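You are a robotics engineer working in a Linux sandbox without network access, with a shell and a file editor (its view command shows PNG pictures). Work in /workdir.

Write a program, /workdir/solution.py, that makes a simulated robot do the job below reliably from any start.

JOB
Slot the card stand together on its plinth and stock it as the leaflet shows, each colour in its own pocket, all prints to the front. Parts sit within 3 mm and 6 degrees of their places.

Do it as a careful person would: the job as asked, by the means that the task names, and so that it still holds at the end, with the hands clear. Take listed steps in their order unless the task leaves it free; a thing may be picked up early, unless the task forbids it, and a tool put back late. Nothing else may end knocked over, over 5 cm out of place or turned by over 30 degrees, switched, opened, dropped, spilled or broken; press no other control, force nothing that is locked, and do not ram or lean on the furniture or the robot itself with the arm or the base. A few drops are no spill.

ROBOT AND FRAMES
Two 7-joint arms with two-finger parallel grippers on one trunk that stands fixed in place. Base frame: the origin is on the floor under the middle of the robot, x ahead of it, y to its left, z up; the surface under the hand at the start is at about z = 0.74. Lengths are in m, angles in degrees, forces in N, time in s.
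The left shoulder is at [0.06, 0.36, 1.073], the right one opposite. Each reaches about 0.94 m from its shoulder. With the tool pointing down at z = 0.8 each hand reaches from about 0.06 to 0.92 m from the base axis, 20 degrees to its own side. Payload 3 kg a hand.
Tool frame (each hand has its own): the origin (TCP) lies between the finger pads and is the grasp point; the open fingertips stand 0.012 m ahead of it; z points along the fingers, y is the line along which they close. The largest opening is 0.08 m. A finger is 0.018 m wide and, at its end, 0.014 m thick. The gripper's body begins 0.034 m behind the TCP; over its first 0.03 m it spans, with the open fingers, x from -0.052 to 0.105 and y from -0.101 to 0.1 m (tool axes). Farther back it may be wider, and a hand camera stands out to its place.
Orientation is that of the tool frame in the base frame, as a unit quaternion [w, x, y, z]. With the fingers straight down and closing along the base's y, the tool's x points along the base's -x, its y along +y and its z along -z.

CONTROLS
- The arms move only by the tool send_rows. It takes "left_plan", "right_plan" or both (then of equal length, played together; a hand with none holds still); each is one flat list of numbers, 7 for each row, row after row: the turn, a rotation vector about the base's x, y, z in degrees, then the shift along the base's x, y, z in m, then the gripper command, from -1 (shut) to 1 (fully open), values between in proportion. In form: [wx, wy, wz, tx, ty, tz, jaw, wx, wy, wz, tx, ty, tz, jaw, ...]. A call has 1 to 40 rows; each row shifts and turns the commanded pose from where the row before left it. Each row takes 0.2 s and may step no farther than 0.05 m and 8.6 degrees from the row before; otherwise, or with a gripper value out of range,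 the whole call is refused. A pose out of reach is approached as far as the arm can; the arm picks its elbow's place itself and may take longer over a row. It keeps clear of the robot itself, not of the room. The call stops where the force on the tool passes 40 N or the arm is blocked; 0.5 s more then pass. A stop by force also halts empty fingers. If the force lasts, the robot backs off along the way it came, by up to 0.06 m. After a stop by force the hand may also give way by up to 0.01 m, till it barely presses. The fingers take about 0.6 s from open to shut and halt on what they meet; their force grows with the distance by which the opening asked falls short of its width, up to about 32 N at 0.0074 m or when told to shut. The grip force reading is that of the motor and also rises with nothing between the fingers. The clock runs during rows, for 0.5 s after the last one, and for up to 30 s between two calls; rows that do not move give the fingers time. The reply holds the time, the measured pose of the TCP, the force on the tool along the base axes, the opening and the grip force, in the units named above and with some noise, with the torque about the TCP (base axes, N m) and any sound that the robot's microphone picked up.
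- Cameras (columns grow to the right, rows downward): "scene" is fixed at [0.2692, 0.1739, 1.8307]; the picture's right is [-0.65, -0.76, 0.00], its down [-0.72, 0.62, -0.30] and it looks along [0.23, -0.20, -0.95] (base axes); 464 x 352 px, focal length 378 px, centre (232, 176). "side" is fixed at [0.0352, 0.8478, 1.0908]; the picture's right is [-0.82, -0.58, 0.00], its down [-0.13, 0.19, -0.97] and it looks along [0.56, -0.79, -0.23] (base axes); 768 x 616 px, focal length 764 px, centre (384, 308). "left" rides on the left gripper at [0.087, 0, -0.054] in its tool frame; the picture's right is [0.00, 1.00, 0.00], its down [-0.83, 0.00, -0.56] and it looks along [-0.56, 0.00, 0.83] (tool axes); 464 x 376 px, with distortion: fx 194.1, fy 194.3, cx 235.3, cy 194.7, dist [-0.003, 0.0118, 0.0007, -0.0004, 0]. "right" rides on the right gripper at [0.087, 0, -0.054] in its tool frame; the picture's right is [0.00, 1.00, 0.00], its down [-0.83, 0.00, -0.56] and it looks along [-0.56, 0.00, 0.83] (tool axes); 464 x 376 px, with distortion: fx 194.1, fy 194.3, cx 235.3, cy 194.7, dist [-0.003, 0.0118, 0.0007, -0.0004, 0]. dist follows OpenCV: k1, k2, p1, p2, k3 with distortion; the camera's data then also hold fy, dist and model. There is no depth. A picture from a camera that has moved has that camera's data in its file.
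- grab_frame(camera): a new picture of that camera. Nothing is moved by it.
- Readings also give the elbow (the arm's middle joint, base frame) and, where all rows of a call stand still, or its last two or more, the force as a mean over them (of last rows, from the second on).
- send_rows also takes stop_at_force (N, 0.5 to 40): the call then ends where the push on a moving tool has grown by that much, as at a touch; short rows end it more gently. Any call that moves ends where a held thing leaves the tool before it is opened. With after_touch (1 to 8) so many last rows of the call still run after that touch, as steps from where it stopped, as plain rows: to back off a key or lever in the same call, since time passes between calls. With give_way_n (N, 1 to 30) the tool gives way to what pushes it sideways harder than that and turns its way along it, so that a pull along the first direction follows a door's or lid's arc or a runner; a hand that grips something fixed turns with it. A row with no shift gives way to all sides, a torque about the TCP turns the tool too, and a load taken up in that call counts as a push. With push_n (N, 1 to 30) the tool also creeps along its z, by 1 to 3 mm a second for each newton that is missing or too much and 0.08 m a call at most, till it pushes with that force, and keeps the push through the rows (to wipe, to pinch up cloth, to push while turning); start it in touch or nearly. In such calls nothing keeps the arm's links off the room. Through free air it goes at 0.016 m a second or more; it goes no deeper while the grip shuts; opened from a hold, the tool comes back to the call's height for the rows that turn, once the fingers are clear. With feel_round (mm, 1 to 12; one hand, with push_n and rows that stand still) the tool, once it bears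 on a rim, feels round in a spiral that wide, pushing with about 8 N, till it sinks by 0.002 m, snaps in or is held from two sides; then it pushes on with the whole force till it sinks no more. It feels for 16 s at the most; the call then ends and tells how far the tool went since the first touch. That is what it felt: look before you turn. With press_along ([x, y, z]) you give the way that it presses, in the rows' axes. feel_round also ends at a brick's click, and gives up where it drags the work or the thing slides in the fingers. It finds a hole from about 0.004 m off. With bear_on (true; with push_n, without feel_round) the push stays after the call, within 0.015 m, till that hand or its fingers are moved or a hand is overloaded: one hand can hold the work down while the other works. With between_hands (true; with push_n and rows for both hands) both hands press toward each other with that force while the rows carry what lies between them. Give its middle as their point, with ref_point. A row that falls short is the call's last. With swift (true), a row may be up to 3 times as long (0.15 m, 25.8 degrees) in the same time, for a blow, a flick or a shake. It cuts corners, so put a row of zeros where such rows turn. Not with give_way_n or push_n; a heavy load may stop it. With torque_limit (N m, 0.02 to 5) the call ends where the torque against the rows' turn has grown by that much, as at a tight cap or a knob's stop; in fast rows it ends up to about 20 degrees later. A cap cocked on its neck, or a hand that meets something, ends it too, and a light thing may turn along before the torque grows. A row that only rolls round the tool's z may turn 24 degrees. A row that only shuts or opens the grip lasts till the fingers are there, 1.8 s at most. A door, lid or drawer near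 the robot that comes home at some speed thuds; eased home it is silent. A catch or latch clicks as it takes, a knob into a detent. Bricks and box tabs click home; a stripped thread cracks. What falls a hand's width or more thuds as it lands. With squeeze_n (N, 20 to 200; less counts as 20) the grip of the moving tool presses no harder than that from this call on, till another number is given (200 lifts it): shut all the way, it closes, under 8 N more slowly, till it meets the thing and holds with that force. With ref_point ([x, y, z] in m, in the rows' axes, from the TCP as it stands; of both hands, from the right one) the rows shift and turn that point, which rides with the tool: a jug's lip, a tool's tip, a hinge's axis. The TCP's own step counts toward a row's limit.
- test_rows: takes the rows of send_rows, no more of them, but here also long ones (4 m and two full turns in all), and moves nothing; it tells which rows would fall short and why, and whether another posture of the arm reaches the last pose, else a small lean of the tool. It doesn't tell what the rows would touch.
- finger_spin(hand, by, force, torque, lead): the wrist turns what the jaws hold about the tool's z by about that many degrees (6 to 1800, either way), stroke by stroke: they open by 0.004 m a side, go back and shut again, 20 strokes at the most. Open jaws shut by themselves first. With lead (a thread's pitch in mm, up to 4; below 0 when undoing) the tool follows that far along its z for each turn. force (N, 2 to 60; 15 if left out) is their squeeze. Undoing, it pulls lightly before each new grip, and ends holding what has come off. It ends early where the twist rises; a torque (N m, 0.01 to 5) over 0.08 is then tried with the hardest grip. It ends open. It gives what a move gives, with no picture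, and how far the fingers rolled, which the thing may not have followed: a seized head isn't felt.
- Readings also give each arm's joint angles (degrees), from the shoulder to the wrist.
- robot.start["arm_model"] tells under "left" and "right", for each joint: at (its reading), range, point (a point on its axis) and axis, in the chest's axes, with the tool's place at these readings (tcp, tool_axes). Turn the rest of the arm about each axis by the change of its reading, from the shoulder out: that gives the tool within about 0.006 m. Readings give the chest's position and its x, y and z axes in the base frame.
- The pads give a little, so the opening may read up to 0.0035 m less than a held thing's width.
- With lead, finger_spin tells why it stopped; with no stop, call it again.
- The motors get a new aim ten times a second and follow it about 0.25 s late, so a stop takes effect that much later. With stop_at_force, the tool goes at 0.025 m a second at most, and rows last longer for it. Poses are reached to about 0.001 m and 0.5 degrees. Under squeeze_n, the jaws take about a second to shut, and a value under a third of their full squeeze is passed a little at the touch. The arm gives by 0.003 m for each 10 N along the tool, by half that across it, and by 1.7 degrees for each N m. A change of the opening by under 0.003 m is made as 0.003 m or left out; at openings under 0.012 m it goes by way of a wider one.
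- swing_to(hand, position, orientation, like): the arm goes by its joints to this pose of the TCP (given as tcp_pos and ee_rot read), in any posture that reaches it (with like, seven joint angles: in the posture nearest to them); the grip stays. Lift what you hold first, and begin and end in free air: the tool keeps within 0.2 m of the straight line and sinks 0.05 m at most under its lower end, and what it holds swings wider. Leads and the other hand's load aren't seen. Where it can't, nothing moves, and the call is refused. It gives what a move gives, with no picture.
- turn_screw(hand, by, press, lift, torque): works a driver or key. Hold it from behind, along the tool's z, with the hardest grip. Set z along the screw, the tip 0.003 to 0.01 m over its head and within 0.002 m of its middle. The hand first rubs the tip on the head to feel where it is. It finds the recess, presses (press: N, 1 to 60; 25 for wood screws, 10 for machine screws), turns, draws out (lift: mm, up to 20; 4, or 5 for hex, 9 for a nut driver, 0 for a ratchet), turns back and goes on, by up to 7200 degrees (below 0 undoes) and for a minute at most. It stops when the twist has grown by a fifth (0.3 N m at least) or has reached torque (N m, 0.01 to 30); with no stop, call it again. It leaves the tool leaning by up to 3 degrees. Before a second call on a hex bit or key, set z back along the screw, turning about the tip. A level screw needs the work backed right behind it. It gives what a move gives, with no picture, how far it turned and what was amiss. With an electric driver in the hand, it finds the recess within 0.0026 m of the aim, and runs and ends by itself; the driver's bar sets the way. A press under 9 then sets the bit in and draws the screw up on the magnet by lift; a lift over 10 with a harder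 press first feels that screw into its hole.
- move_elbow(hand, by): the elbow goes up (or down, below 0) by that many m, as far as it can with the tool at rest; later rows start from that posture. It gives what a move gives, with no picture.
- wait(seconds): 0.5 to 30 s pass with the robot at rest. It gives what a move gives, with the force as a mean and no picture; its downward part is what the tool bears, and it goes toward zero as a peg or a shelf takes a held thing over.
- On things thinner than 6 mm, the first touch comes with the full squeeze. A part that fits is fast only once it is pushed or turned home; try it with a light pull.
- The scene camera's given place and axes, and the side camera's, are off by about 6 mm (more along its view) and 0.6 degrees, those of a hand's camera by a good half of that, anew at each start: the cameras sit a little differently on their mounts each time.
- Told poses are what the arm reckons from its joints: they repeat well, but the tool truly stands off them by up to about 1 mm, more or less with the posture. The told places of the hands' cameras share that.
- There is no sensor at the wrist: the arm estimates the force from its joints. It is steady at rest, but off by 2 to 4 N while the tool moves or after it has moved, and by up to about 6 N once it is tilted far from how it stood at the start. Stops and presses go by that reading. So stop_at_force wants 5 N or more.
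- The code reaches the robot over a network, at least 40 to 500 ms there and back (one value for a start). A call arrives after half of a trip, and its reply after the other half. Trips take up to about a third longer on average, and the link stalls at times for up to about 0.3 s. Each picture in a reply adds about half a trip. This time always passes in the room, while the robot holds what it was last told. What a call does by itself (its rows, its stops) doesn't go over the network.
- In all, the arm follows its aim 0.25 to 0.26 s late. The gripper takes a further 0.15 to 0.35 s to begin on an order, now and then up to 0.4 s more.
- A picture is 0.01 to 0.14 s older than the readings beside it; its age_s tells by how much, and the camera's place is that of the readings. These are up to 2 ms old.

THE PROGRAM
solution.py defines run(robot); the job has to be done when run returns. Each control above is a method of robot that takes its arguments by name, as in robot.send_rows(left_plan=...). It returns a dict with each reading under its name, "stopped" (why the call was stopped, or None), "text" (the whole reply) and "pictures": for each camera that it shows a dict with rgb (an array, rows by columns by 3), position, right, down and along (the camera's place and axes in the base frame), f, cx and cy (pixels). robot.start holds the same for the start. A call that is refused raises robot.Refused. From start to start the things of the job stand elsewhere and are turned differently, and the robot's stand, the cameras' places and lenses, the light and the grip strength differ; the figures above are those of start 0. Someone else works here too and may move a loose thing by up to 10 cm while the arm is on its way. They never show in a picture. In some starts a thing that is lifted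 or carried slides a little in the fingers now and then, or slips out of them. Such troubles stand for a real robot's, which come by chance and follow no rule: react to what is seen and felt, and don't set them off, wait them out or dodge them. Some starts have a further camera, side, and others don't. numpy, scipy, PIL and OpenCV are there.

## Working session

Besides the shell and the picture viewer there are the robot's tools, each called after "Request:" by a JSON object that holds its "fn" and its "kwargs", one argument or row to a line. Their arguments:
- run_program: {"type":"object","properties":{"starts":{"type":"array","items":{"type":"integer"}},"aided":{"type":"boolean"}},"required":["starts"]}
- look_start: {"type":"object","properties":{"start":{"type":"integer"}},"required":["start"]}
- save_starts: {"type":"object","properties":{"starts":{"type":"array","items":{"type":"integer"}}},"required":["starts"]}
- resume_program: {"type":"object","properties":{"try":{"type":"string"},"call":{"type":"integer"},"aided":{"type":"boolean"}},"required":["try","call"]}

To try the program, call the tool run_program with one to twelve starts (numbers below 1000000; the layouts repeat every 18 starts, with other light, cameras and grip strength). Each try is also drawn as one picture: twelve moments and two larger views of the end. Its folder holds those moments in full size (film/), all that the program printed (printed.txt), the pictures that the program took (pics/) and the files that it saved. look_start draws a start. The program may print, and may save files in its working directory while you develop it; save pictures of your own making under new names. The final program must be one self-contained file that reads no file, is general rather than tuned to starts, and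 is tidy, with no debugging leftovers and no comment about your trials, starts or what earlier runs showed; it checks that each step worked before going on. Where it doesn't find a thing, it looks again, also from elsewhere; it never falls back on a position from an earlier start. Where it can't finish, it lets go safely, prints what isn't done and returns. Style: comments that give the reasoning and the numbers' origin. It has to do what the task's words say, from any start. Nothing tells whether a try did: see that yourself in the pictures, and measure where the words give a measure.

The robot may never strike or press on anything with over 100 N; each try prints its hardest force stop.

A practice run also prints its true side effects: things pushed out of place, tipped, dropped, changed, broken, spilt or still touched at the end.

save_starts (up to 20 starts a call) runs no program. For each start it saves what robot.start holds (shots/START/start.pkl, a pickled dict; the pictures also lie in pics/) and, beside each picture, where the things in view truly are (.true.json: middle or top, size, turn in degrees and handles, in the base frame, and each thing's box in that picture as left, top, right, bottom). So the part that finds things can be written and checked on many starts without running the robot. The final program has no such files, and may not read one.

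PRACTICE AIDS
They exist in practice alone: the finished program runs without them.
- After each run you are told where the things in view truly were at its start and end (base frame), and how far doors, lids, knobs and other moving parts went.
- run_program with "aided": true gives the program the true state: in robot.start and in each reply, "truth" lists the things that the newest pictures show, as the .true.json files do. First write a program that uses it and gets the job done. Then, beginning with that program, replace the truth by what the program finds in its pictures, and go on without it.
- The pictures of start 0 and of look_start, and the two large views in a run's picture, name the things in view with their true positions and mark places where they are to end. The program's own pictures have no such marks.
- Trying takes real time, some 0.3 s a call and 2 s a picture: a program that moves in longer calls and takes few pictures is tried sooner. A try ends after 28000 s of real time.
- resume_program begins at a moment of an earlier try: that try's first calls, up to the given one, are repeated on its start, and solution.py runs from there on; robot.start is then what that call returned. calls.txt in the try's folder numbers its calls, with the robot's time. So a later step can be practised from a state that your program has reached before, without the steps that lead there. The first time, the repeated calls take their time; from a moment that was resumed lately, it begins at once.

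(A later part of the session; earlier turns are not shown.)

```bash
cd /workdir && ls && wc -l src/*.py
```

```text
__pycache__
build.py
cal0.pkl
cal1.pkl
chk.py
core0.py
data
det.sh
dev.py
devlib.py
e1.py
e2.py
e3.py
e4.py
e5.py
e6.py
ed.py
faces.pkl
ins.sh
lg.sh
lib.py
libdev.py
log0.pkl
log1.pkl
m1.py
m2.py
meas.py
off.py
offd.py
par.sh
pics
runs
shots
sizes.py
sl.sh
smoke.py
solution.py
src
src_bak1
src_bak2
src_bak3
src_bak4
src_bak5
start0
t.py
t10.py
t11.py
t12.py
t13.py
t14.py
t15.py
t16.py
t17.py
t18.py
t19.py
t2.py
t20.py
t21.py
t22.py
t23.py
t24.py
t25.py
t26.py
t27.py
t28.py
t3.py
t30.py
t31.py
t32.py
t33.py
t34.py
t35.py
t36.py
t37.py
t38.py
t39.py
t4.py
t40.py
t41.py
t42.py
t43.py
t5.py
t6.py
t7.py
t8.py
t9.py
t_det.py
tools.py
tr.sh
v
vend.py
vm.py
vo.py
vs.py
vv.py
x1.py
x2.py
x3.py
x4.py
x5.py
x6.py
x7.py
x_collect.py
    82 src/a_head.py
   124 src/b_parts.py
   138 src/c_body.py
   234 src/d_sight.py
   426 src/e_find.py
   102 src/f_arm.py
   243 src/g_cell.py
    73 src/h_plan.py
   234 src/i_watch.py
   694 src/j_job.py
  2350 total
```

```bash
cd /workdir && cat src/a_head.py src/b_parts.py src/e_find.py
```

```text
"""Slots the card stand together on its plinth and stocks it as its leaflet shows."""
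import collections
import contextlib
import copy
import functools
import itertools

import cv2
import numpy as np
from scipy.spatial.transform import Rotation

MM = 0.001
DEG = np.pi / 180
TABLE = 0.74  # height of the table top, from the task
HANDS = ("left", "right")


# ---------------------------------------------------------------- poses (4 x 4 matrices)

def pose(place=(0, 0, 0), axes=None):
    out = np.eye(4)
    out[:3, 3] = place
    if axes is not None:
        out[:3, :3] = axes
    return out


def shift(x=0.0, y=0.0, z=0.0):
    """A shift, in mm."""
    return pose(np.array([x, y, z]) * MM)


def turn(axis, degrees):
    return pose(axes=Rotation.from_euler(axis, degrees, degrees=True).as_matrix())


def inv(T):
    return np.linalg.inv(T)


def put(T, points):
    return np.asarray(points) @ T[:3, :3].T + T[:3, 3]


def from_twist(v):
    """The pose of a shift (m) and a rotation vector (rad); also for a stack of them."""
    v = np.asarray(v, float)
    out = np.zeros(v.shape[:-1] + (4, 4))
    out[..., :3, :3] = Rotation.from_rotvec(v[..., 3:].reshape(-1, 3)).as_matrix().reshape(v.shape[:-1] + (3, 3))
    out[..., :3, 3] = v[..., :3]
    out[..., 3, 3] = 1
    return out


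def to_twist(T):
    return np.r_[T[:3, 3], Rotation.from_matrix(T[:3, :3]).as_rotvec()]


def apart(A, B):
    """Distance (mm) and angle (degrees) between two poses."""
    v = to_twist(inv(A) @ B)
    return np.linalg.norm(v[:3]) / MM, np.linalg.norm(v[3:]) / DEG


def between(A, B, share):
    return A @ from_twist(to_twist(inv(A) @ B) * share)


def heading(T):
    """Direction of the x axis, seen from above, in degrees."""
    return np.arctan2(T[1, 0], T[0, 0]) / DEG


def raised(T, mm):
    return shift(z=mm) @ T


def boxes_mm(rows):
    """Boxes as (n, axis, low/high) in m, from rows [x0, x1, y0, y1, z0, z1] in mm."""
    return np.array(rows, float).reshape(-1, 3, 2) * MM


# ---------------------------------------------------------------- the parts
# Sizes are in mm, measured in close-ups of the hand cameras. In a part's own frame x points
# to the right, y to the rear and z up, as it is to stand in the finished stand.

class Shape:
    """A solid of boxes less cut-outs. `edges` holds, for each sharp edge, its two ends and
    the outward normals of the two faces that meet there."""

    def __init__(self, solid, cut=()):
        solid, cut = boxes_mm(solid), boxes_mm(cut)
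        lines = [np.unique(np.round(np.r_[solid[:, a].ravel(), cut[:, a].ravel()], 8))
                 for a in range(3)]
        middles = np.stack(np.meshgrid(*[(g[1:] + g[:-1]) / 2 for g in lines], indexing="ij"), -1)

        def inside(boxes):
            m = middles[..., None, :]
            return ((m > boxes[:, :, 0]) & (m < boxes[:, :, 1])).all(-1).any(-1)

        full = inside(solid) & ~inside(cut)
        self.hull = solid
        self.boxes = self._merge(full, lines)
        self.edges = self._sharp_edges(full, lines)
        self.low, self.high = solid[:, :, 0].min(0), solid[:, :, 1].max(0)
        self.middle = (self.low + self.high) / 2
        self.corners = self.edges[:, :2].reshape(-1, 3)

    def skin(self, pitch):
        """Points about `pitch` mm apart all over the surface, and their normals times their areas."""
        points, normals = [], []
        for box in self.boxes:
            size = box[:, 1] - box[:, 0]
            counts = np.ceil(size / (pitch * MM)).astype(int)
            for a, side in np.ndindex(3, 2):
                ticks = [box[i, 0] + (np.arange(n) + 0.5) * size[i] / n for i, n in enumerate(counts)]
                ticks[a] = box[a, side]
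                face = np.stack(np.meshgrid(*ticks), -1).reshape(-1, 3)
                points.append(face)
                normals.append(np.tile(np.eye(3)[a] * (2 * side - 1) * size.prod() / size[a] / len(face),
                                       (len(face), 1)))
        points, normals = np.concatenate(points), np.concatenate(normals)
        bare = Solids([(self.boxes, np.eye(4))]).to_points(points + np.sign(normals) * 0.2 * MM).min(1) > 0
        return points[bare], normals[bare]

    @staticmethod
    def _merge(full, lines):
        boxes, left = [], full.copy()
        for first in np.argwhere(full):
            if left[tuple(first)]:
                end = first + 1
                for a in range(3):
                    while end[a] < full.shape[a]:
                        end[a] += 1
                        if not full[tuple(map(slice, first, end))].all():
                            end[a] -= 1
                            break
                left[tuple(map(slice, first, end))] = False
                boxes.append([[lines[a][first[a]], lines[a][end[a]]] for a in range(3)])
        return np.array(boxes)

    @staticmethod
    def _sharp_edges(full, lines):
        # A grid line is an outer edge where just one of the four cells round it is solid.
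        padded, edges = np.pad(full, 1), []
        for a in range(3):
            b, c = (a + 1) % 3, (a + 2) % 3
            cells = padded.transpose(a, b, c)
            for j, k in np.ndindex(len(lines[b]), len(lines[c])):
                last = None
                for i in range(len(lines[a]) - 1):
                    four = cells[i + 1, j:j + 2, k:k + 2]
                    normals = tuple(1 - 2 * np.argwhere(four)[0]) if four.sum() == 1 else None
                    if normals and normals == last:
                        edges[-1][1, a] = lines[a][i + 1]
                    elif normals:
                        edge = np.zeros((4, 3))
                        edge[:2, a] = lines[a][i:i + 2]
                        edge[:2, b], edge[:2, c] = lines[b][j], lines[c][k]
                        edge[2, b], edge[3, c] = normals
                        edges.append(edge)
                    last = normals
        return np.array(edges)


CHEEK_X, CHEEK_Y = 70, 11  # middle of a long slot in the plinth
SIGN_Y = -74               # middle of the short slot
SLOT, SLOT_DEPTH = 2.9, 11  # half the width of every slot and notch; the parts are 5 mm thick
NOTCH_Y = (-54, -18, 18, 54)              # a cheek's notches, front to rear
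NOTCH_FLOOR = (23.3, 23.3, 53.3, 83.3)
STEP_TOP = (37.3, 37.3, 67.3, 97.3, 109.3)  # front post, three steps, rear post
BOARD_HEIGHT = (58, 88, 88, 99.1)
BOARD_NOTCH = 10


def board_shape(height):
    shape = Shape([[-98, 98, -2.5, 2.5, 0, height]],
                  [[x - SLOT, x + SLOT, -2.5, 2.5, 0, BOARD_NOTCH] for x in (-CHEEK_X, CHEEK_X)])
    # The top corners are rounded over 6 mm, so no edge runs into them.
    ends = shape.edges[:, :2]
    corner = (abs(ends[..., 0]) > 97 * MM) & (ends[..., 2] > (height - 1) * MM)
    along = np.sign(ends[:, ::-1] - ends)
    ends += along * corner[..., None] * 6 * MM
    shape.edges = shape.edges[~(corner.all(1) & (along[:, 0, 1] != 0))]
    return shape


PLINTH = Shape([[-100, 100, -89, 89, -16, 0]],
               [[x - SLOT, x + SLOT, CHEEK_Y - 68.4, CHEEK_Y + 68.4, -SLOT_DEPTH, 0]
                for x in (-CHEEK_X, CHEEK_X)]
               + [[-35.4, 35.4, SIGN_Y - SLOT, SIGN_Y + SLOT, -SLOT_DEPTH, 0]])
CHEEK = Shape([[-2.5, 2.5, a, b, 0, top]
               for a, b, top in zip((-68,) + NOTCH_Y, NOTCH_Y + (68,), STEP_TOP)],
              [[-2.5, 2.5, y - SLOT, y + SLOT, floor, 110] for y, floor in zip(NOTCH_Y, NOTCH_FLOOR)])
BOARDS = [board_shape(height) for height in BOARD_HEIGHT]
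SIGN = Shape([[-35, 35, -2.5, 2.5, 0, 44]])
SHELF = Shape([[-90.5, 90.5, -14.7, 14.7, 0, 5], [-2.5, 2.5, -14.7, 14.7, 0, 60],
               [-90.5, -85.5, -14.7, 14.7, 0, 30], [85.5, 90.5, -14.7, 14.7, 0, 30]])
PACK = Shape([[-38, 38, -12, 12, -50, 50]])  # the print is on the face y = -12
RACK = Shape([[-118, 118, -158, 158, 0, 8]])  # holds the flat parts upright between low posts
TRAY = Shape([[-120, 120, -162.5, 162.5, 0, 8]])
# The leaflet's face is y = 0 and leans back by 30 degrees; the box takes in its prop as well.
LEAFLET = Shape([[-211, 211, 0, 90, 0, 300]])
MAP_CELLS = [(x, z) for z in (35, 49, 63) for x in (85, 118)]  # front left ... rear right


# ---------------------------------------------------------------- finding things by their colours

def merits(*wanted, worth=1.0, **special):
    """What a pixel of each kind says for a surface of the wanted kinds. The ground speaks against
    it; the colour of some other thing says nothing, since that thing may stand in front."""
    table = dict.fromkeys(NAMES, 0.0)
    table.update(white=-1, pale=-0.7, brown=-1, mat=-1, other=-0.5, dark=-0.3)
    if "brown" in wanted or "white" in wanted:
        table.update(wood=-0.3)
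    if "wood" in wanted or "white" in wanted:
        table.update(pale=worth / 2)  # overexposed wood, or white in warm light
    table.update(dict.fromkeys(wanted, worth), **special)
    return tuple(table.values())


def only(kind, worth=1.0):
    return tuple(worth * (name == kind) for name in NAMES)


class Pattern:
    """Surface points with their area normals, and the merits that hold at each."""

    def __init__(self, *patches):
        self.points = np.concatenate([p for p, _, _ in patches]).astype(np.float32)
        self.normals = np.concatenate([n for _, n, _ in patches]).astype(np.float32)
        self.tables = tuple(dict.fromkeys(table for _, _, table in patches))
        self.layer = np.concatenate([np.full(len(p), self.tables.index(table)) for p, _, table in patches])


def pattern_of(thing, pitch):
    points, normals = thing.shape.skin(pitch)
    if thing.colour == "white":  # the table is white too, so it counts in full only on darker ground
        return Pattern((points, normals, merits("white", worth=0.2, print=1)))
    if thing.shape is SIGN:  # shadows are dark too, but do not end where it does
        margin = Shape([[-46, 46, -1, 1, -11, 55]], [[-39, 39, -1, 1, -4, 48]]).skin(pitch)
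        return Pattern((points, normals, merits("dark", white=-0.5)), (*margin, only("dark", -0.7)))
    if thing.shape is not PACK:
        return Pattern((points, normals, merits(thing.colour)))
    # The label is 64 x 86 mm, white with flowers in the pack's colour. White counts for it only
    # where the colour frames it ("print"), or the table would be taken for a label.
    front = normals[:, 1] < 0
    label = front & (abs(points[:, 0]) < 32 * MM) & (abs(points[:, 2]) < 43 * MM)
    tables = (merits(thing.colour, print=-0.2), merits(thing.colour, print=0.6, white=-0.5, pale=-0.4),
              merits(thing.colour, worth=0.5, print=1, white=-0.1, pale=-0.1, brown=-0.6))
    return Pattern(*[(points[part], normals[part], table)
                     for part, table in zip((~front, front & ~label, label), tables)])


def flat_patch(boxes, pitch, table, cut=()):
    """The face y = 0 of boxes on the leaflet, given as [x0, x1, z0, z1] in mm."""
    points, normals = Shape(*[[[a, b, 0, 1, c, d] for a, b, c, d in rows] for rows in (boxes, cut)]).skin(pitch)
    front = normals[:, 1] < 0
    return points[front], normals[front], table


def leaflet_pattern():
    """The bottom row of the leaflet: the finished stand on the left, the map on the right."""
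    plan, cells, stand = [63, 141, 11, 80], [70, 133, 29, 69], [-122, -82, 22, 68]
    return Pattern(flat_patch([plan], 7, merits("wood", worth=2), [cells]),
                   flat_patch([cells], 7, merits(*PACK_COLOURS, worth=3)),
                   flat_patch([stand], 10, merits(*PACK_COLOURS, "wood", "teal", "dark", "mat", "brown")),
                   flat_patch([[-200, 200, 5, 90]], 16, merits("white", worth=0.3), [plan, [-140, -65, 5, 90]]))


def rack_pattern(parts):
    """The base's bare rim, and the top 20 mm of each part, which its neighbours do not hide."""
    points, normals = RACK.skin(16)
    rim = (normals[:, 2] > 0) & ((abs(points[:, 0]) > 0.1) | (points[:, 1] < -0.1))
    patches = [(points[rim], normals[rim], merits("brown"))]
    for part in parts:
        points, normals = part.shape.skin(20)
        top = points[:, 2] > part.shape.high[2] - (60 if part.shape is CHEEK else 20) * MM
        patches.append((put(part.local, points[top]), normals[top] @ part.local[:3, :3].T, merits(part.colour)))
    return Pattern(*patches)


class Evidence:
    """Views in which the robot and the things already known no longer count."""

    def __init__(self, views, known=(), colour=None):
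        self.views, self.kinds, self.maps = views, [], {}
        for view in views:
            kinds, robot = view.kinds.copy(), view.cover(view.robot)
            for thing in known:
                own = view.shows(thing.colour, "white", "pale", "other", "dark") | (thing.shape is LEAFLET)
                kinds[view.cover(Solids([(thing.shape.hull, thing.T)])) & own] = HIDDEN
            if colour in PACK_COLOURS:
                framed = self._framed((kinds == NAMES.index(colour)) & ~robot)
                kinds[framed & ~view.shows(*PACK_COLOURS, "mat")] = NAMES.index("print")
            elif colour == "white":
                framed = self._framed(view.shows("mat")) | self._framed(view.shows("brown"))
                kinds[framed & view.shows("white", "pale") & (kinds != HIDDEN)] = NAMES.index("print")
            elif colour == "dark":  # also before known things; thin shadows drop out, the lettering fills in
                dark = np.uint8(view.shows("dark", "white") & (view.rgb.max(2) < GLEAM))
                for operation, size in ((cv2.MORPH_OPEN, 3), (cv2.MORPH_CLOSE, 7)):
                    dark = cv2.morphologyEx(dark, operation, np.ones((size, size)))
                kinds[dark > 0] = NAMES.index("dark")
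            kinds[robot] = HIDDEN
            self.kinds.append(kinds)

    @staticmethod
    def _framed(mask):
        """The convex hulls of the mask's patches, with gaps of up to 6 pixels bridged."""
        framed = np.zeros(mask.shape, np.uint8)
        count, patches = cv2.connectedComponents(cv2.dilate(np.uint8(mask), np.ones((7, 7))))
        for i in np.nonzero(np.bincount(patches[mask], minlength=count) > 40)[0]:
            cv2.fillConvexPoly(framed, cv2.convexHull(cv2.findNonZero(np.uint8(mask & (patches == i)))), 1)
        return framed > 0

    def match(self, pattern, poses, blur):
        """For each pose, the area (m2) that bears the pattern out, less the area against it."""
        key = pattern.tables, blur
        if key not in self.maps:
            self.maps.clear()  # they are large, so only the latest are kept
            self.maps[key] = [np.stack([cv2.GaussianBlur(np.float32(table)[kinds], (0, 0), blur)
                                        for table in pattern.tables]) for kinds in self.kinds]
        gain = np.zeros(len(poses))
        for view, layers in zip(self.views, self.maps[key]):
            C = (view.base.T @ poses).astype(np.float32)
            points = C[:, :3, :3] @ pattern.points.T + C[:, :3, 3:]
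            facing = -((C[:, :3, :3] @ pattern.normals.T) * points).sum(1) / np.sqrt((points ** 2).sum(1))
< truncated lines 328-391 >
...in."""
    out = []
    for T in turns:
        corners = put(T, shape.corners)
        out.append(pose(-np.r_[put(T, shape.middle)[:2], corners[:, 2].min()]) @ T)
    return out


class Scene:
    """All things of the job, with their poses as far as they are known."""

    REGION = ((0.2, 0.92), (-0.66, 0.62))  # the table within the arms' reach

    def __init__(self):
        self.plinth = Thing("plinth", PLINTH, "wood")
        self.leaflet = Thing("leaflet", LEAFLET, "white")
        self.rack, self.tray = Thing("rack", RACK, "brown"), Thing("tray", TRAY, "brown")
        self.cheeks = [Thing(f"cheek {i + 1}", CHEEK, "wood") for i in range(2)]
        self.boards = [Thing(f"board {i + 1}", shape, colour)
                       for i, (shape, colour) in enumerate(zip(BOARDS, ("teal", "white", "white", "teal")))]
        self.sign = Thing("price sign", SIGN, "dark")
        self.shelves = [Thing(f"shelf {i + 1}", SHELF, "wood") for i in range(3)]
        self.packs = [Thing(f"{colour} pack", PACK, colour) for colour in PACK_COLOURS]
        self.racked = [self.sign, *self.boards, *self.cheeks]  # as the rack holds them
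        self.things = [self.plinth, self.leaflet, self.rack, self.tray, *self.racked, *self.shelves, *self.packs]

    def known(self, *but):
        return [thing for thing in self.things if thing.local is not None and thing not in but]

    def family(self, thing):
        """The thing and all that rides on it."""
        return [part for part in self.known() if thing in part.chain]

    def find_plinth(self, views):
        evidence, plinth = Evidence(views, self.known(self.plinth)), self.plinth
        places = evidence.likely_places(["wood", "pale"], self.REGION, TABLE + 0.016, 150)
        starts = every_way(places, resting(PLINTH, np.eye(4)), range(-180, 0, 30))
        best = evidence.climb(pattern_of(plinth, 16), starts, spread((12, 12, 0), (0, 0, 8)), (5, 2.5, 1.2), 8)[0]
        if evidence.share(pattern_of(plinth, 16), best)[0] < 0.5:
            return False
        # Its outline is nearly square; only the slots tell which side is the front.
        trials = []
        for yaw in (0, 90, 180, 270):
            plinth.local = best @ turn("z", yaw)
            sight = fit(views, [plinth], {plinth: spread((8, 8, 0), (0, 0, 5))}, self.known(), (6, 4, 3, 2))
            trials.append((sight[plinth][0], yaw, plinth.local))
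        plinth.local = max(trials)[2]
        return True

    def find_base(self, base, views):
        """Looks for the plinth or the rack, with what is on it, within 0.12 m of where it was."""
        before, family, patches = base.T, self.family(base), []
        for part in family:
            T, (points, normals) = inv(before) @ part.T, part.shape.skin(18)
            # The parts hide one another, so the colour of any of them will do.
            patches.append((put(T, points), normals @ T[:3, :3].T, merits(part.colour, white=0, pale=0)))
        starts = every_way(grid(before[:2, 3:] + [-0.12, 0.13], 0.02).reshape(-1, 2), resting(base.shape, np.eye(4)),
                           heading(before) + np.arange(-36, 37, 12))
        rough = Evidence(views, self.known(*family)).climb(
            Pattern(*patches), starts, spread((8, 8, 0), (0, 0, 5)), (5, 2.5, 1.2), 8)[0]
        trials = [(0.55, before)]
        # A fit may take one rim of a 5 mm edge for the other, so it is begun from either side too.
        for base.local in (before, rough, rough @ shift(y=4), rough @ shift(y=-4)):
            sight = fit(views, family, {base: spread((8, 8, 0), (0, 0, 4))}, self.known(), (6, 4, 3, 2, 1.5))
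            trials.append((share_of(sight.values()), base.local))
        base.local = max(trials, key=lambda trial: trial[0])[1]
        return base.local is not before

    def find_leaflet(self, views):
        evidence, pattern = Evidence(views, self.known(self.leaflet)), leaflet_pattern()
        # It stands on a ledge 4 mm high; the starts have the map's middle over their place.
        lean = turn("x", -30)
        rest = pose(-put(lean, np.array([102, 0, 45]) * MM) * [1, 1, 0] + [0, 0, 4 * MM]) @ lean
        places = evidence.likely_places(PACK_COLOURS + ("wood",), ((0.55, 1.05), (-0.6, 0.5)), TABLE + 0.043, 400)
        starts = every_way(places, [rest], (-110, -90, -70))
        for _ in range(4):
            best = evidence.climb(pattern, starts, spread((6, 6, 0), (0, 0, 2.5)), (3, 2, 1, 0.7), 12)[0]
            colours = self._map_colours(evidence, best).sum(0)
            # A pack that stands there looks much like the map, but has one colour only.
            if evidence.share(pattern, best)[0] > 0.5 and (colours > 0.03 * colours.sum()).sum() >= 4:
                self.leaflet.local = best
                return True
            starts = starts[np.linalg.norm(starts[:, :2, 3] - best[:2, 3], axis=1) > 0.05]
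        return False

    @staticmethod
    def _map_colours(evidence, leaflet):
        """How much of each pack colour (columns) shows in each of the map's cells (rows)."""
        areas = np.zeros((6, 6))
        for (i, (x, z)), (j, colour) in itertools.product(enumerate(MAP_CELLS), enumerate(PACK_COLOURS)):
            cell = Pattern(flat_patch([[x - 11, x + 11, z - 3, z + 3]], 3, only(colour)))
            areas[i, j] = evidence.match(cell, leaflet[None], 0.7)[0]
        return areas

    def read_map(self, views):
        """The packs in the order of the map's cells, or None if the views leave a doubt."""
        areas = self._map_colours(Evidence(views, self.known(self.leaflet)), self.leaflet.T)
        order = areas.argmax(1)
        clear = len(set(order)) == 6 and (areas.max(1) > 0.6 * areas.sum(1)).all()
        return [self.packs[j] for j in order] if clear else None

    def find_rack(self, views):
        evidence, rack = Evidence(views, self.known(self.rack, *self.racked)), self.rack
        for i, part in enumerate(self.racked):  # 45 mm apart, the cheeks' tall ends to the right
            part.parent, part.local = rack, shift(0, 45 * (i - 3), 8) @ turn("z", -90 * (part.shape is CHEEK))
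        pattern = rack_pattern(self.racked)
        # Floor and carpet share its colours, so every place is tried.
        starts = every_way(grid(self.REGION, 0.025).reshape(-1, 2), resting(RACK, np.eye(4)), range(-150, -29, 15))
        rack.local = evidence.climb(pattern, starts, spread((10, 10, 0), (0, 0, 5)), (5, 3, 1.5, 0.7), 16)[0]
        shown = [rack, *self.racked]
        sight = fit(views, shown, {rack: spread((5, 5, 1), (0, 0, 2))}, self.known(), (4, 3, 2, 1.5))
        found = np.median([share for share, _ in sight.values()]) > 0.5
        if not found:
            for thing in shown:
                thing.local, thing.parent = None, None
        return found

    def find_tray(self, views):
        evidence, pattern = Evidence(views, self.known(self.tray)), pattern_of(self.tray, 22)
        # The floor is brown too, so the search keeps to where the shelves and packs lie.
        middle = np.median([thing.T[:2, 3] for thing in self.shelves + self.packs if thing.local is not None], 0)
        places = evidence.likely_places(["brown"], middle[:, None] + [-0.15, 0.15], TABLE + 0.008, 150)
        starts = every_way(places, resting(TRAY, np.eye(4)), range(-180, 0, 30))
        self.tray.local = evidence.climb(pattern, starts, spread((15, 15, 0), (0, 0, 6)), (6, 3, 1.5), 8)[0]
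        fit(views, [self.tray], {self.tray: spread((10, 10, 0), (0, 0, 3))}, self.known(), (8, 5, 3, 2))

    def find_loose(self, thing, views, region=REGION, heights=(0.02, 0.06)):
        """Looks for a part that stands, leans or lies in the region, with its middle near one of
        these heights over the table; says whether it is there."""
        others, shape = self.known(thing, self.tray, self.rack), thing.shape
        across = "y" if shape is CHEEK else "x"
        leans = (0, 90, -90, 40, -40) if thing in self.racked else (0, 90, -90)
        rests = resting(shape, *[turn(across, lean) for lean in leans], *[turn("y", 90)] * (shape is PACK))
        coarse, fine, middle = pattern_of(thing, 16), pattern_of(thing, 7), pose(shape.middle)
        ceiling, before = max(heights) - 0.044, (thing.local, thing.parent)
        for _ in range(3):
            evidence, starts = Evidence(views, others, thing.colour), []
            for height in heights:
                places = evidence.likely_places([thing.colour, "print"][thing.colour == "white":], region,
                                                TABLE + height, 35 + 215 * (shape is SIGN))  # much is dark
                poses = every_way(places, rests, range(0, 360, 20))
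                poses[:, 2, 3] += np.clip(TABLE + height - (poses @ middle)[:, 2, 3], 4 * MM, ceiling - 8 * MM)
                starts.append(poses)
            rough = evidence.climb(coarse, np.concatenate(starts), spread((7, 7, 3), (5, 5, 9)), (4, 3), 24,
                                   shape, ceiling)[:6]
            both_ways = np.concatenate([rough, rough @ middle @ turn("z", 180) @ inv(middle)])
            thing.parent = None
            thing.local = evidence.climb(fine, both_ways, spread(2.5, 3), (2, 1.3, 0.7), 6, shape, ceiling)[0]
            edges, count = fit(views, [thing], {thing: spread(4, 5)}, self.known(), (3, 2, 1.5, 1.5))[thing]
            # In its true pose a part bears out well over half of its area and of its edges.
            if evidence.share(fine, thing.T)[0] > 0.4 and edges > 0.5 and count > 25:
                return True
            others.append(copy.copy(thing))  # something else of that colour: look past it
        thing.local, thing.parent = before
        return False

    def colour_fits(self, thing, views):
        """Edges alone can be found in wood grain too; this asks whether the colour is there."""
        if thing.shape is SIGN:
            return self._darkness(thing, views) > 0.6
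        evidence = Evidence(views, self.known(thing, self.tray, self.rack), thing.colour)
        return evidence.share(pattern_of(thing, 7), thing.T)[0] > -0.3

    def read_print(self, pack, views):
        """Turns a pack's frame so that its print is on the right face and the right way up,
        as far as the views show that."""
        if self._label(pack, views, 12.2) > self._label(pack, views, -12.2):
            pack.local, pack.read = pack.local @ turn("z", 180), False
        top, bottom = [self._writing(pack, views, end) for end in (1, -1)]
        if not pack.read and abs(top - bottom) > 0.028 and max(top, bottom) >= 0.05:
            pack.local, pack.read = pack.local @ turn("y", 180 * (bottom > top)), True

    def orient(self, part, views):
        """Turns the frame of the sign or a board, whose outline is the same any way round, so that
        its price or its notches are where they show. Of equally good ways it takes the one nearest
        to how the part stood before."""
        if part.shape is SIGN:
            faces = [[[x, -2.7, z + up] for up in (0, 11) for z in (26, 29) for x in range(-26, 27, 2)]]
        else:
            faces = [[[side * x, y, z] for x in (CHEEK_X, CHEEK_X - 10) for side in (1, -1) for z in (2, 4, 6, 8)]
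                     for y in (-2.7, 2.7)]
        before, middle, trials = part.local, pose(part.shape.middle), []
        earlier = part.T if part.last is None else part.last
        for flip in [np.eye(4)] + [turn(axis, 180) for axis in "xyz"]:
            part.local = before @ middle @ flip @ inv(middle)
            alike = (part.T * earlier)[:3, :3].sum(0) @ [0.005, 0, 0.01]
            trials.append((self._contrast(part, faces, views) + alike, part.local))
        part.local = max(trials, key=lambda trial: trial[0])[1]

    def _contrast(self, part, faces, views):
        """How much the first half of a face's marks differs from the second. The price makes that
        0.3 or more, and a plain face under 0.1; unseen counts as 0.15."""
        found = []
        for marks, view in itertools.product(faces, views):
            colours, seen, sharpness = self._colours(part, marks, view)
            both = seen.reshape(2, -1).all(0)
            if sharpness > 0.3 and both.mean() > 0.4:
                first, second = colours.reshape(2, -1, 3)[:, both].mean(1)
                found.append(abs(first - second).sum() / (first + second).sum())
        return max(found, default=0.15)

    def _colours(self, thing, marks, view):
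        """The colours at marks (mm) on a part's front or back, which of them are in sight, and how
        many pixels a mm makes there, as the mean of both ways across the face."""
        marks = np.array(marks) * MM
        sight = put(inv(thing.T), view.eye) - marks.mean(0)
        facing = max(sight[1] * np.sign(marks[0, 1]), 0) / np.linalg.norm(sight)
        marks = put(thing.T, marks)
        at, hidden = view.project(marks), solids_of(self.known(thing)).hide(marks, view.eye)
        seen = (at > 2).all(1) & (at < np.array(view.size) - 3).all(1) & ~hidden & ~view.robot.hide(marks, view.eye)
        colours = cv2.remap(view.rgb, np.float32(at[None]), None, cv2.INTER_LINEAR)[0] / view.cast + 1
        return colours, seen, view.focal[0] * MM / np.linalg.norm(sight) * np.sqrt(facing)

    def _darkness(self, sign, views):
        """The share of the sign's faces in sight that is dark."""
        dark = []
        for y, view in itertools.product((-2.7, 2.7), views):
            marks = [[x, y, z] for x in range(-30, 31, 6) for z in range(4, 41, 4)]
            colours, seen, sharpness = self._colours(sign, marks, view)
            dark += list(colours[seen & (sharpness > 0.25)].max(1) < GLEAM)
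        return sum(dark) / max(len(dark), 1)

    def _label(self, pack, views, y):
        """How much the views speak for a label on this face. In any light, the least of red, green
        and blue is over 0.8 of the greatest on a label, and under 0.7 on plain card."""
        marks, votes = [[x, y, z] for x in range(-26, 27, 13) for z in range(-36, 37, 12)], 0
        for colours, seen, sharpness in (self._colours(pack, marks, view) for view in views):
            if seen.sum() >= 8 and sharpness > 0.35:
                paleness = np.percentile(colours[seen].min(1) / colours[seen].max(1), 60)
                votes += np.clip(paleness - 0.75, -0.1, 0.1) * sharpness ** 2
        return votes

    def _writing(self, pack, views, end):
        """How much darker the label is 34 mm from its middle than just above and below. The greeting
        makes that 0.08 to 0.3 at the top; beside the stems it is 0.02 at most. Unseen counts as 0.05."""
        marks = [[x, -12.2, end * z] for z in (25.5, 32.5, 35, 40.5) for x in np.r_[-18:-8:1.5, 9:19:1.5]]
        best = 0.55, 0.05
        for colours, seen, sharpness in (self._colours(pack, marks, view) for view in views):
            if seen.all() and sharpness > best[0]:
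                rows = colours.reshape(4, -1).mean(1)
                best = sharpness, 1 - rows[1:3].sum() / rows[::3].sum()
        return best[1]
```

```bash
cd /workdir && sed -n 112,190p src/e_find.py; cat t42.py t43.py e6.py
```

```text
        key = pattern.tables, blur
        if key not in self.maps:
            self.maps.clear()  # they are large, so only the latest are kept
            self.maps[key] = [np.stack([cv2.GaussianBlur(np.float32(table)[kinds], (0, 0), blur)
                                        for table in pattern.tables]) for kinds in self.kinds]
        gain = np.zeros(len(poses))
        for view, layers in zip(self.views, self.maps[key]):
            C = (view.base.T @ poses).astype(np.float32)
            points = C[:, :3, :3] @ pattern.points.T + C[:, :3, 3:]
            facing = -((C[:, :3, :3] @ pattern.normals.T) * points).sum(1) / np.sqrt((points ** 2).sum(1))
            depth = np.maximum(points[:, 2], 0.01)
            u, v = [(points[:, a] / depth * view.focal[a] + view.centre[a] + 0.5).astype(np.int32) for a in (0, 1)]
            inside = (u >= 0) & (u < view.size[0]) & (v >= 0) & (v < view.size[1]) & (facing > 0)
            gain += (layers[pattern.layer, v * inside, u * inside] * facing * inside).sum(1)
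        return gain

    def share(self, pattern, T):
        """Of the area that says something, the net share for the pattern; and that area per view."""
        either = copy.copy(pattern)
        either.tables = tuple(tuple(map(abs, table)) for table in pattern.tables)
        area = self.match(either, T[None], 0.7)[0]
        return self.match(pattern, T[None], 0.7)[0] / max(area, 1e-9), area / len(self.views)

    def likely_places(self, colours, region, height, count):
        """Places in the region ((x0, x1), (y0, y1)) where most views show one of the colours."""
        lattice = np.insert(grid(region, 0.015), 2, height, axis=2)
        places = lattice.reshape(-1, 3)
        heat, sights = np.zeros(len(places)), np.full(len(places), 1.5)  # one view alone proves little
        for view, kinds in zip(self.views, self.kinds):
            masks = np.stack([np.isin(kinds, [NAMES.index(c) for c in colours]), kinds != HIDDEN], 2)
            found = cv2.remap(cv2.GaussianBlur(np.float32(masks), (0, 0), 7),
                              np.float32(view.project(lattice)), None, cv2.INTER_NEAREST)
            heat += np.sqrt(found[..., 0].ravel())
            sights += found[..., 1].ravel()
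        return places[np.argsort(-heat / sights)[:count]]

    def climb(self, pattern, poses, wander, blurs, keep, loose=None, ceiling=0):
        """The best few of the poses, each moved by trial and error to where it matches best.
        `wander` is the spread of the first trials, about the base axes. A `loose` shape rests
        with its lowest corner between the table and the ceiling (m) over it."""
        random = np.random.default_rng(0)
        for blur in blurs:
            gain = np.concatenate([self.match(pattern, poses[i:i + 1000], blur) for i in range(0, len(poses), 1000)])
            poses = poses[np.argsort(-gain)[:keep]]
            for shrink in (1, 0.8, 0.6, 0.5):
                moves = from_twist(random.normal(size=(len(poses), 16, 6)) * wander * shrink * blur / blurs[0]
                                   * (random.random((len(poses), 16, 6)) < 0.6) * (np.arange(16) > 0)[:, None])
                trials = np.repeat(poses[:, None], 16, 1)
                trials[..., :3, :3] = moves[..., :3, :3] @ trials[..., :3, :3]
                trials[..., :3, 3] += moves[..., :3, 3]
                if loose:
                    foot = (trials[..., 2, :3] @ loose.corners.T).min(-1) + trials[..., 2, 3] - TABLE
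                    trials[..., 2, 3] += np.clip(foot, 0, ceiling) - foot
                gain = self.match(pattern, trials.reshape(-1, 4, 4), blur).reshape(-1, 16)
                poses = trials[np.arange(len(poses)), gain.argmax(1)]
            keep = max(keep // 2, 2)
        return poses[np.argsort(-gain.max(1))]


def grid(region, pitch):
    return np.stack(np.meshgrid(*[np.arange(a, b, pitch) for a, b in region]), -1)


def every_way(places, rests, yaws):
    """Poses for all places, ways to rest (poses over a place on the ground) and yaws."""
    turned = np.array([turn("z", yaw) @ rest for rest in rests for yaw in yaws])
    poses = np.tile(turned, (len(places), 1, 1, 1))
    poses[..., :2, 3] += places[:, None, :2]
    poses[..., 2, 3] += TABLE
    return poses.reshape(-1, 4, 4)


def resting(shape, *turns):
    """The shape, turned in these ways, on the ground with its middle over the origin."""
    out = []
    for T in turns:
        corners = put(T, shape.corners)
        out.append(pose(-np.r_[put(T, shape.middle)[:2], corners[:, 2].min()]) @ T)
    return out
from offd import *
import sys,time
N=L.note; L.note=lambda *a:None
ims=[]
for f in sys.argv[1:]:
    J,V=unsnap(f'runs/{f}_about.pkl'); S=J.scene; t=[t for t in S.racked if t.local is None][0]; place=put(t.last,t.shape.middle); t0=time.time()
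    region = np.clip(place[:2, None] + [-0.16, 0.16], *np.array(Scene.REGION).T[..., None])
    out=[]; L.note=lambda *a:out.append(str(a[-3] if 'fit' in a[0] else a[-1]).split(':')[-1]) if 'FIND' not in a[0] else 0
    r=S.find_loose(t,V,region,(0.02,0.06,0.1,0.15))
    if r: J.settle(t,V)
    L.note=lambda *a:None
    print(f,t.name,r,(put(t.T,t.shape.middle)*1e3,t.T[2,:3]) if r else '',out,round(time.time()-t0),flush=True)
    v=V[0]; im=ov(v,[t],2,S.known()) if r else cv2.resize(v.rgb.clip(0,255).astype(np.uint8),None,fx=2,fy=2)
    c=(v.project(put(t.T,t.shape.middle) if r else place*[1,1,0]+[0,0,.76])*2).astype(int); ims.append(cv2.getRectSubPix(im,(340,300),tuple(map(float,c))))
while len(ims)%4: ims.append(ims[0]*0)
cv2.imwrite('v/a.png',np.vstack([np.hstack(ims[i:i+4]) for i in range(0,len(ims),4)])[...,::-1])
from offd import *
import sys
L.note=lambda *a:None
rows=[]
for f in sys.argv[1:]:
    J,V=unsnap(f'runs/{f}_about.pkl'); S=J.scene; t=S.sign; place=put(t.last,t.shape.middle)
    region = np.clip(place[:2, None] + [-0.16, 0.16], *np.array(Scene.REGION).T[..., None])
    E=Evidence(V,S.known(t,S.tray,S.rack),'dark'); P=E.likely_places(['dark'],region,TABLE+.02,35); row=[]
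    for v,k in zip(V,E.kinds):
        im=v.rgb.clip(0,255).astype(np.uint8); im[k==NAMES.index('dark')]=(255,0,0); im[k==HIDDEN]//=3
        for u in v.project(P): cv2.circle(im,tuple(map(int,u)),1,(255,255,0),-1)
        row.append(im)
    rows.append(np.hstack(row))
cv2.imwrite('v/a.png',np.vstack(rows)[...,::-1])
from ed import *
sub('src/e_find.py',
("""            dark = view.shows("dark", "white") & (view.rgb.max(2) < GLEAM) & (colour == "dark")
            kinds[dark] = NAMES.index("dark")
            for thing in known:
                own = view.shows(thing.colour, "white", "pale", "other", "dark") & ~dark
                whole = thing.shape is LEAFLET or thing.shape is SIGN
                kinds[view.cover(Solids([(thing.shape.hull, thing.T)])) & (own | whole)] = HIDDEN
""","""            for thing in known:
                own = view.shows(thing.colour, "white", "pale", "other", "dark") | (thing.shape is LEAFLET)
                kinds[view.cover(Solids([(thing.shape.hull, thing.T)])) & own] = HIDDEN
"""),
("""                kinds[framed & view.shows("white", "pale") & (kinds != HIDDEN)] = NAMES.index("print")
""","""                kinds[framed & view.shows("white", "pale") & (kinds != HIDDEN)] = NAMES.index("print")
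            elif colour == "dark":  # also before known things; thin shadows drop out, the lettering fills in
                dark = np.uint8(view.shows("dark", "white") & (view.rgb.max(2) < GLEAM))
                for operation, size in ((cv2.MORPH_OPEN, 3), (cv2.MORPH_CLOSE, 7)):
                    dark = cv2.morphologyEx(dark, operation, np.ones((size, size)))
                kinds[dark > 0] = NAMES.index("dark")
"""),
("""                                                TABLE + height, 35)
""","""                                                TABLE + height, 35 + 215 * (shape is SIGN))  # much is dark
"""))
```

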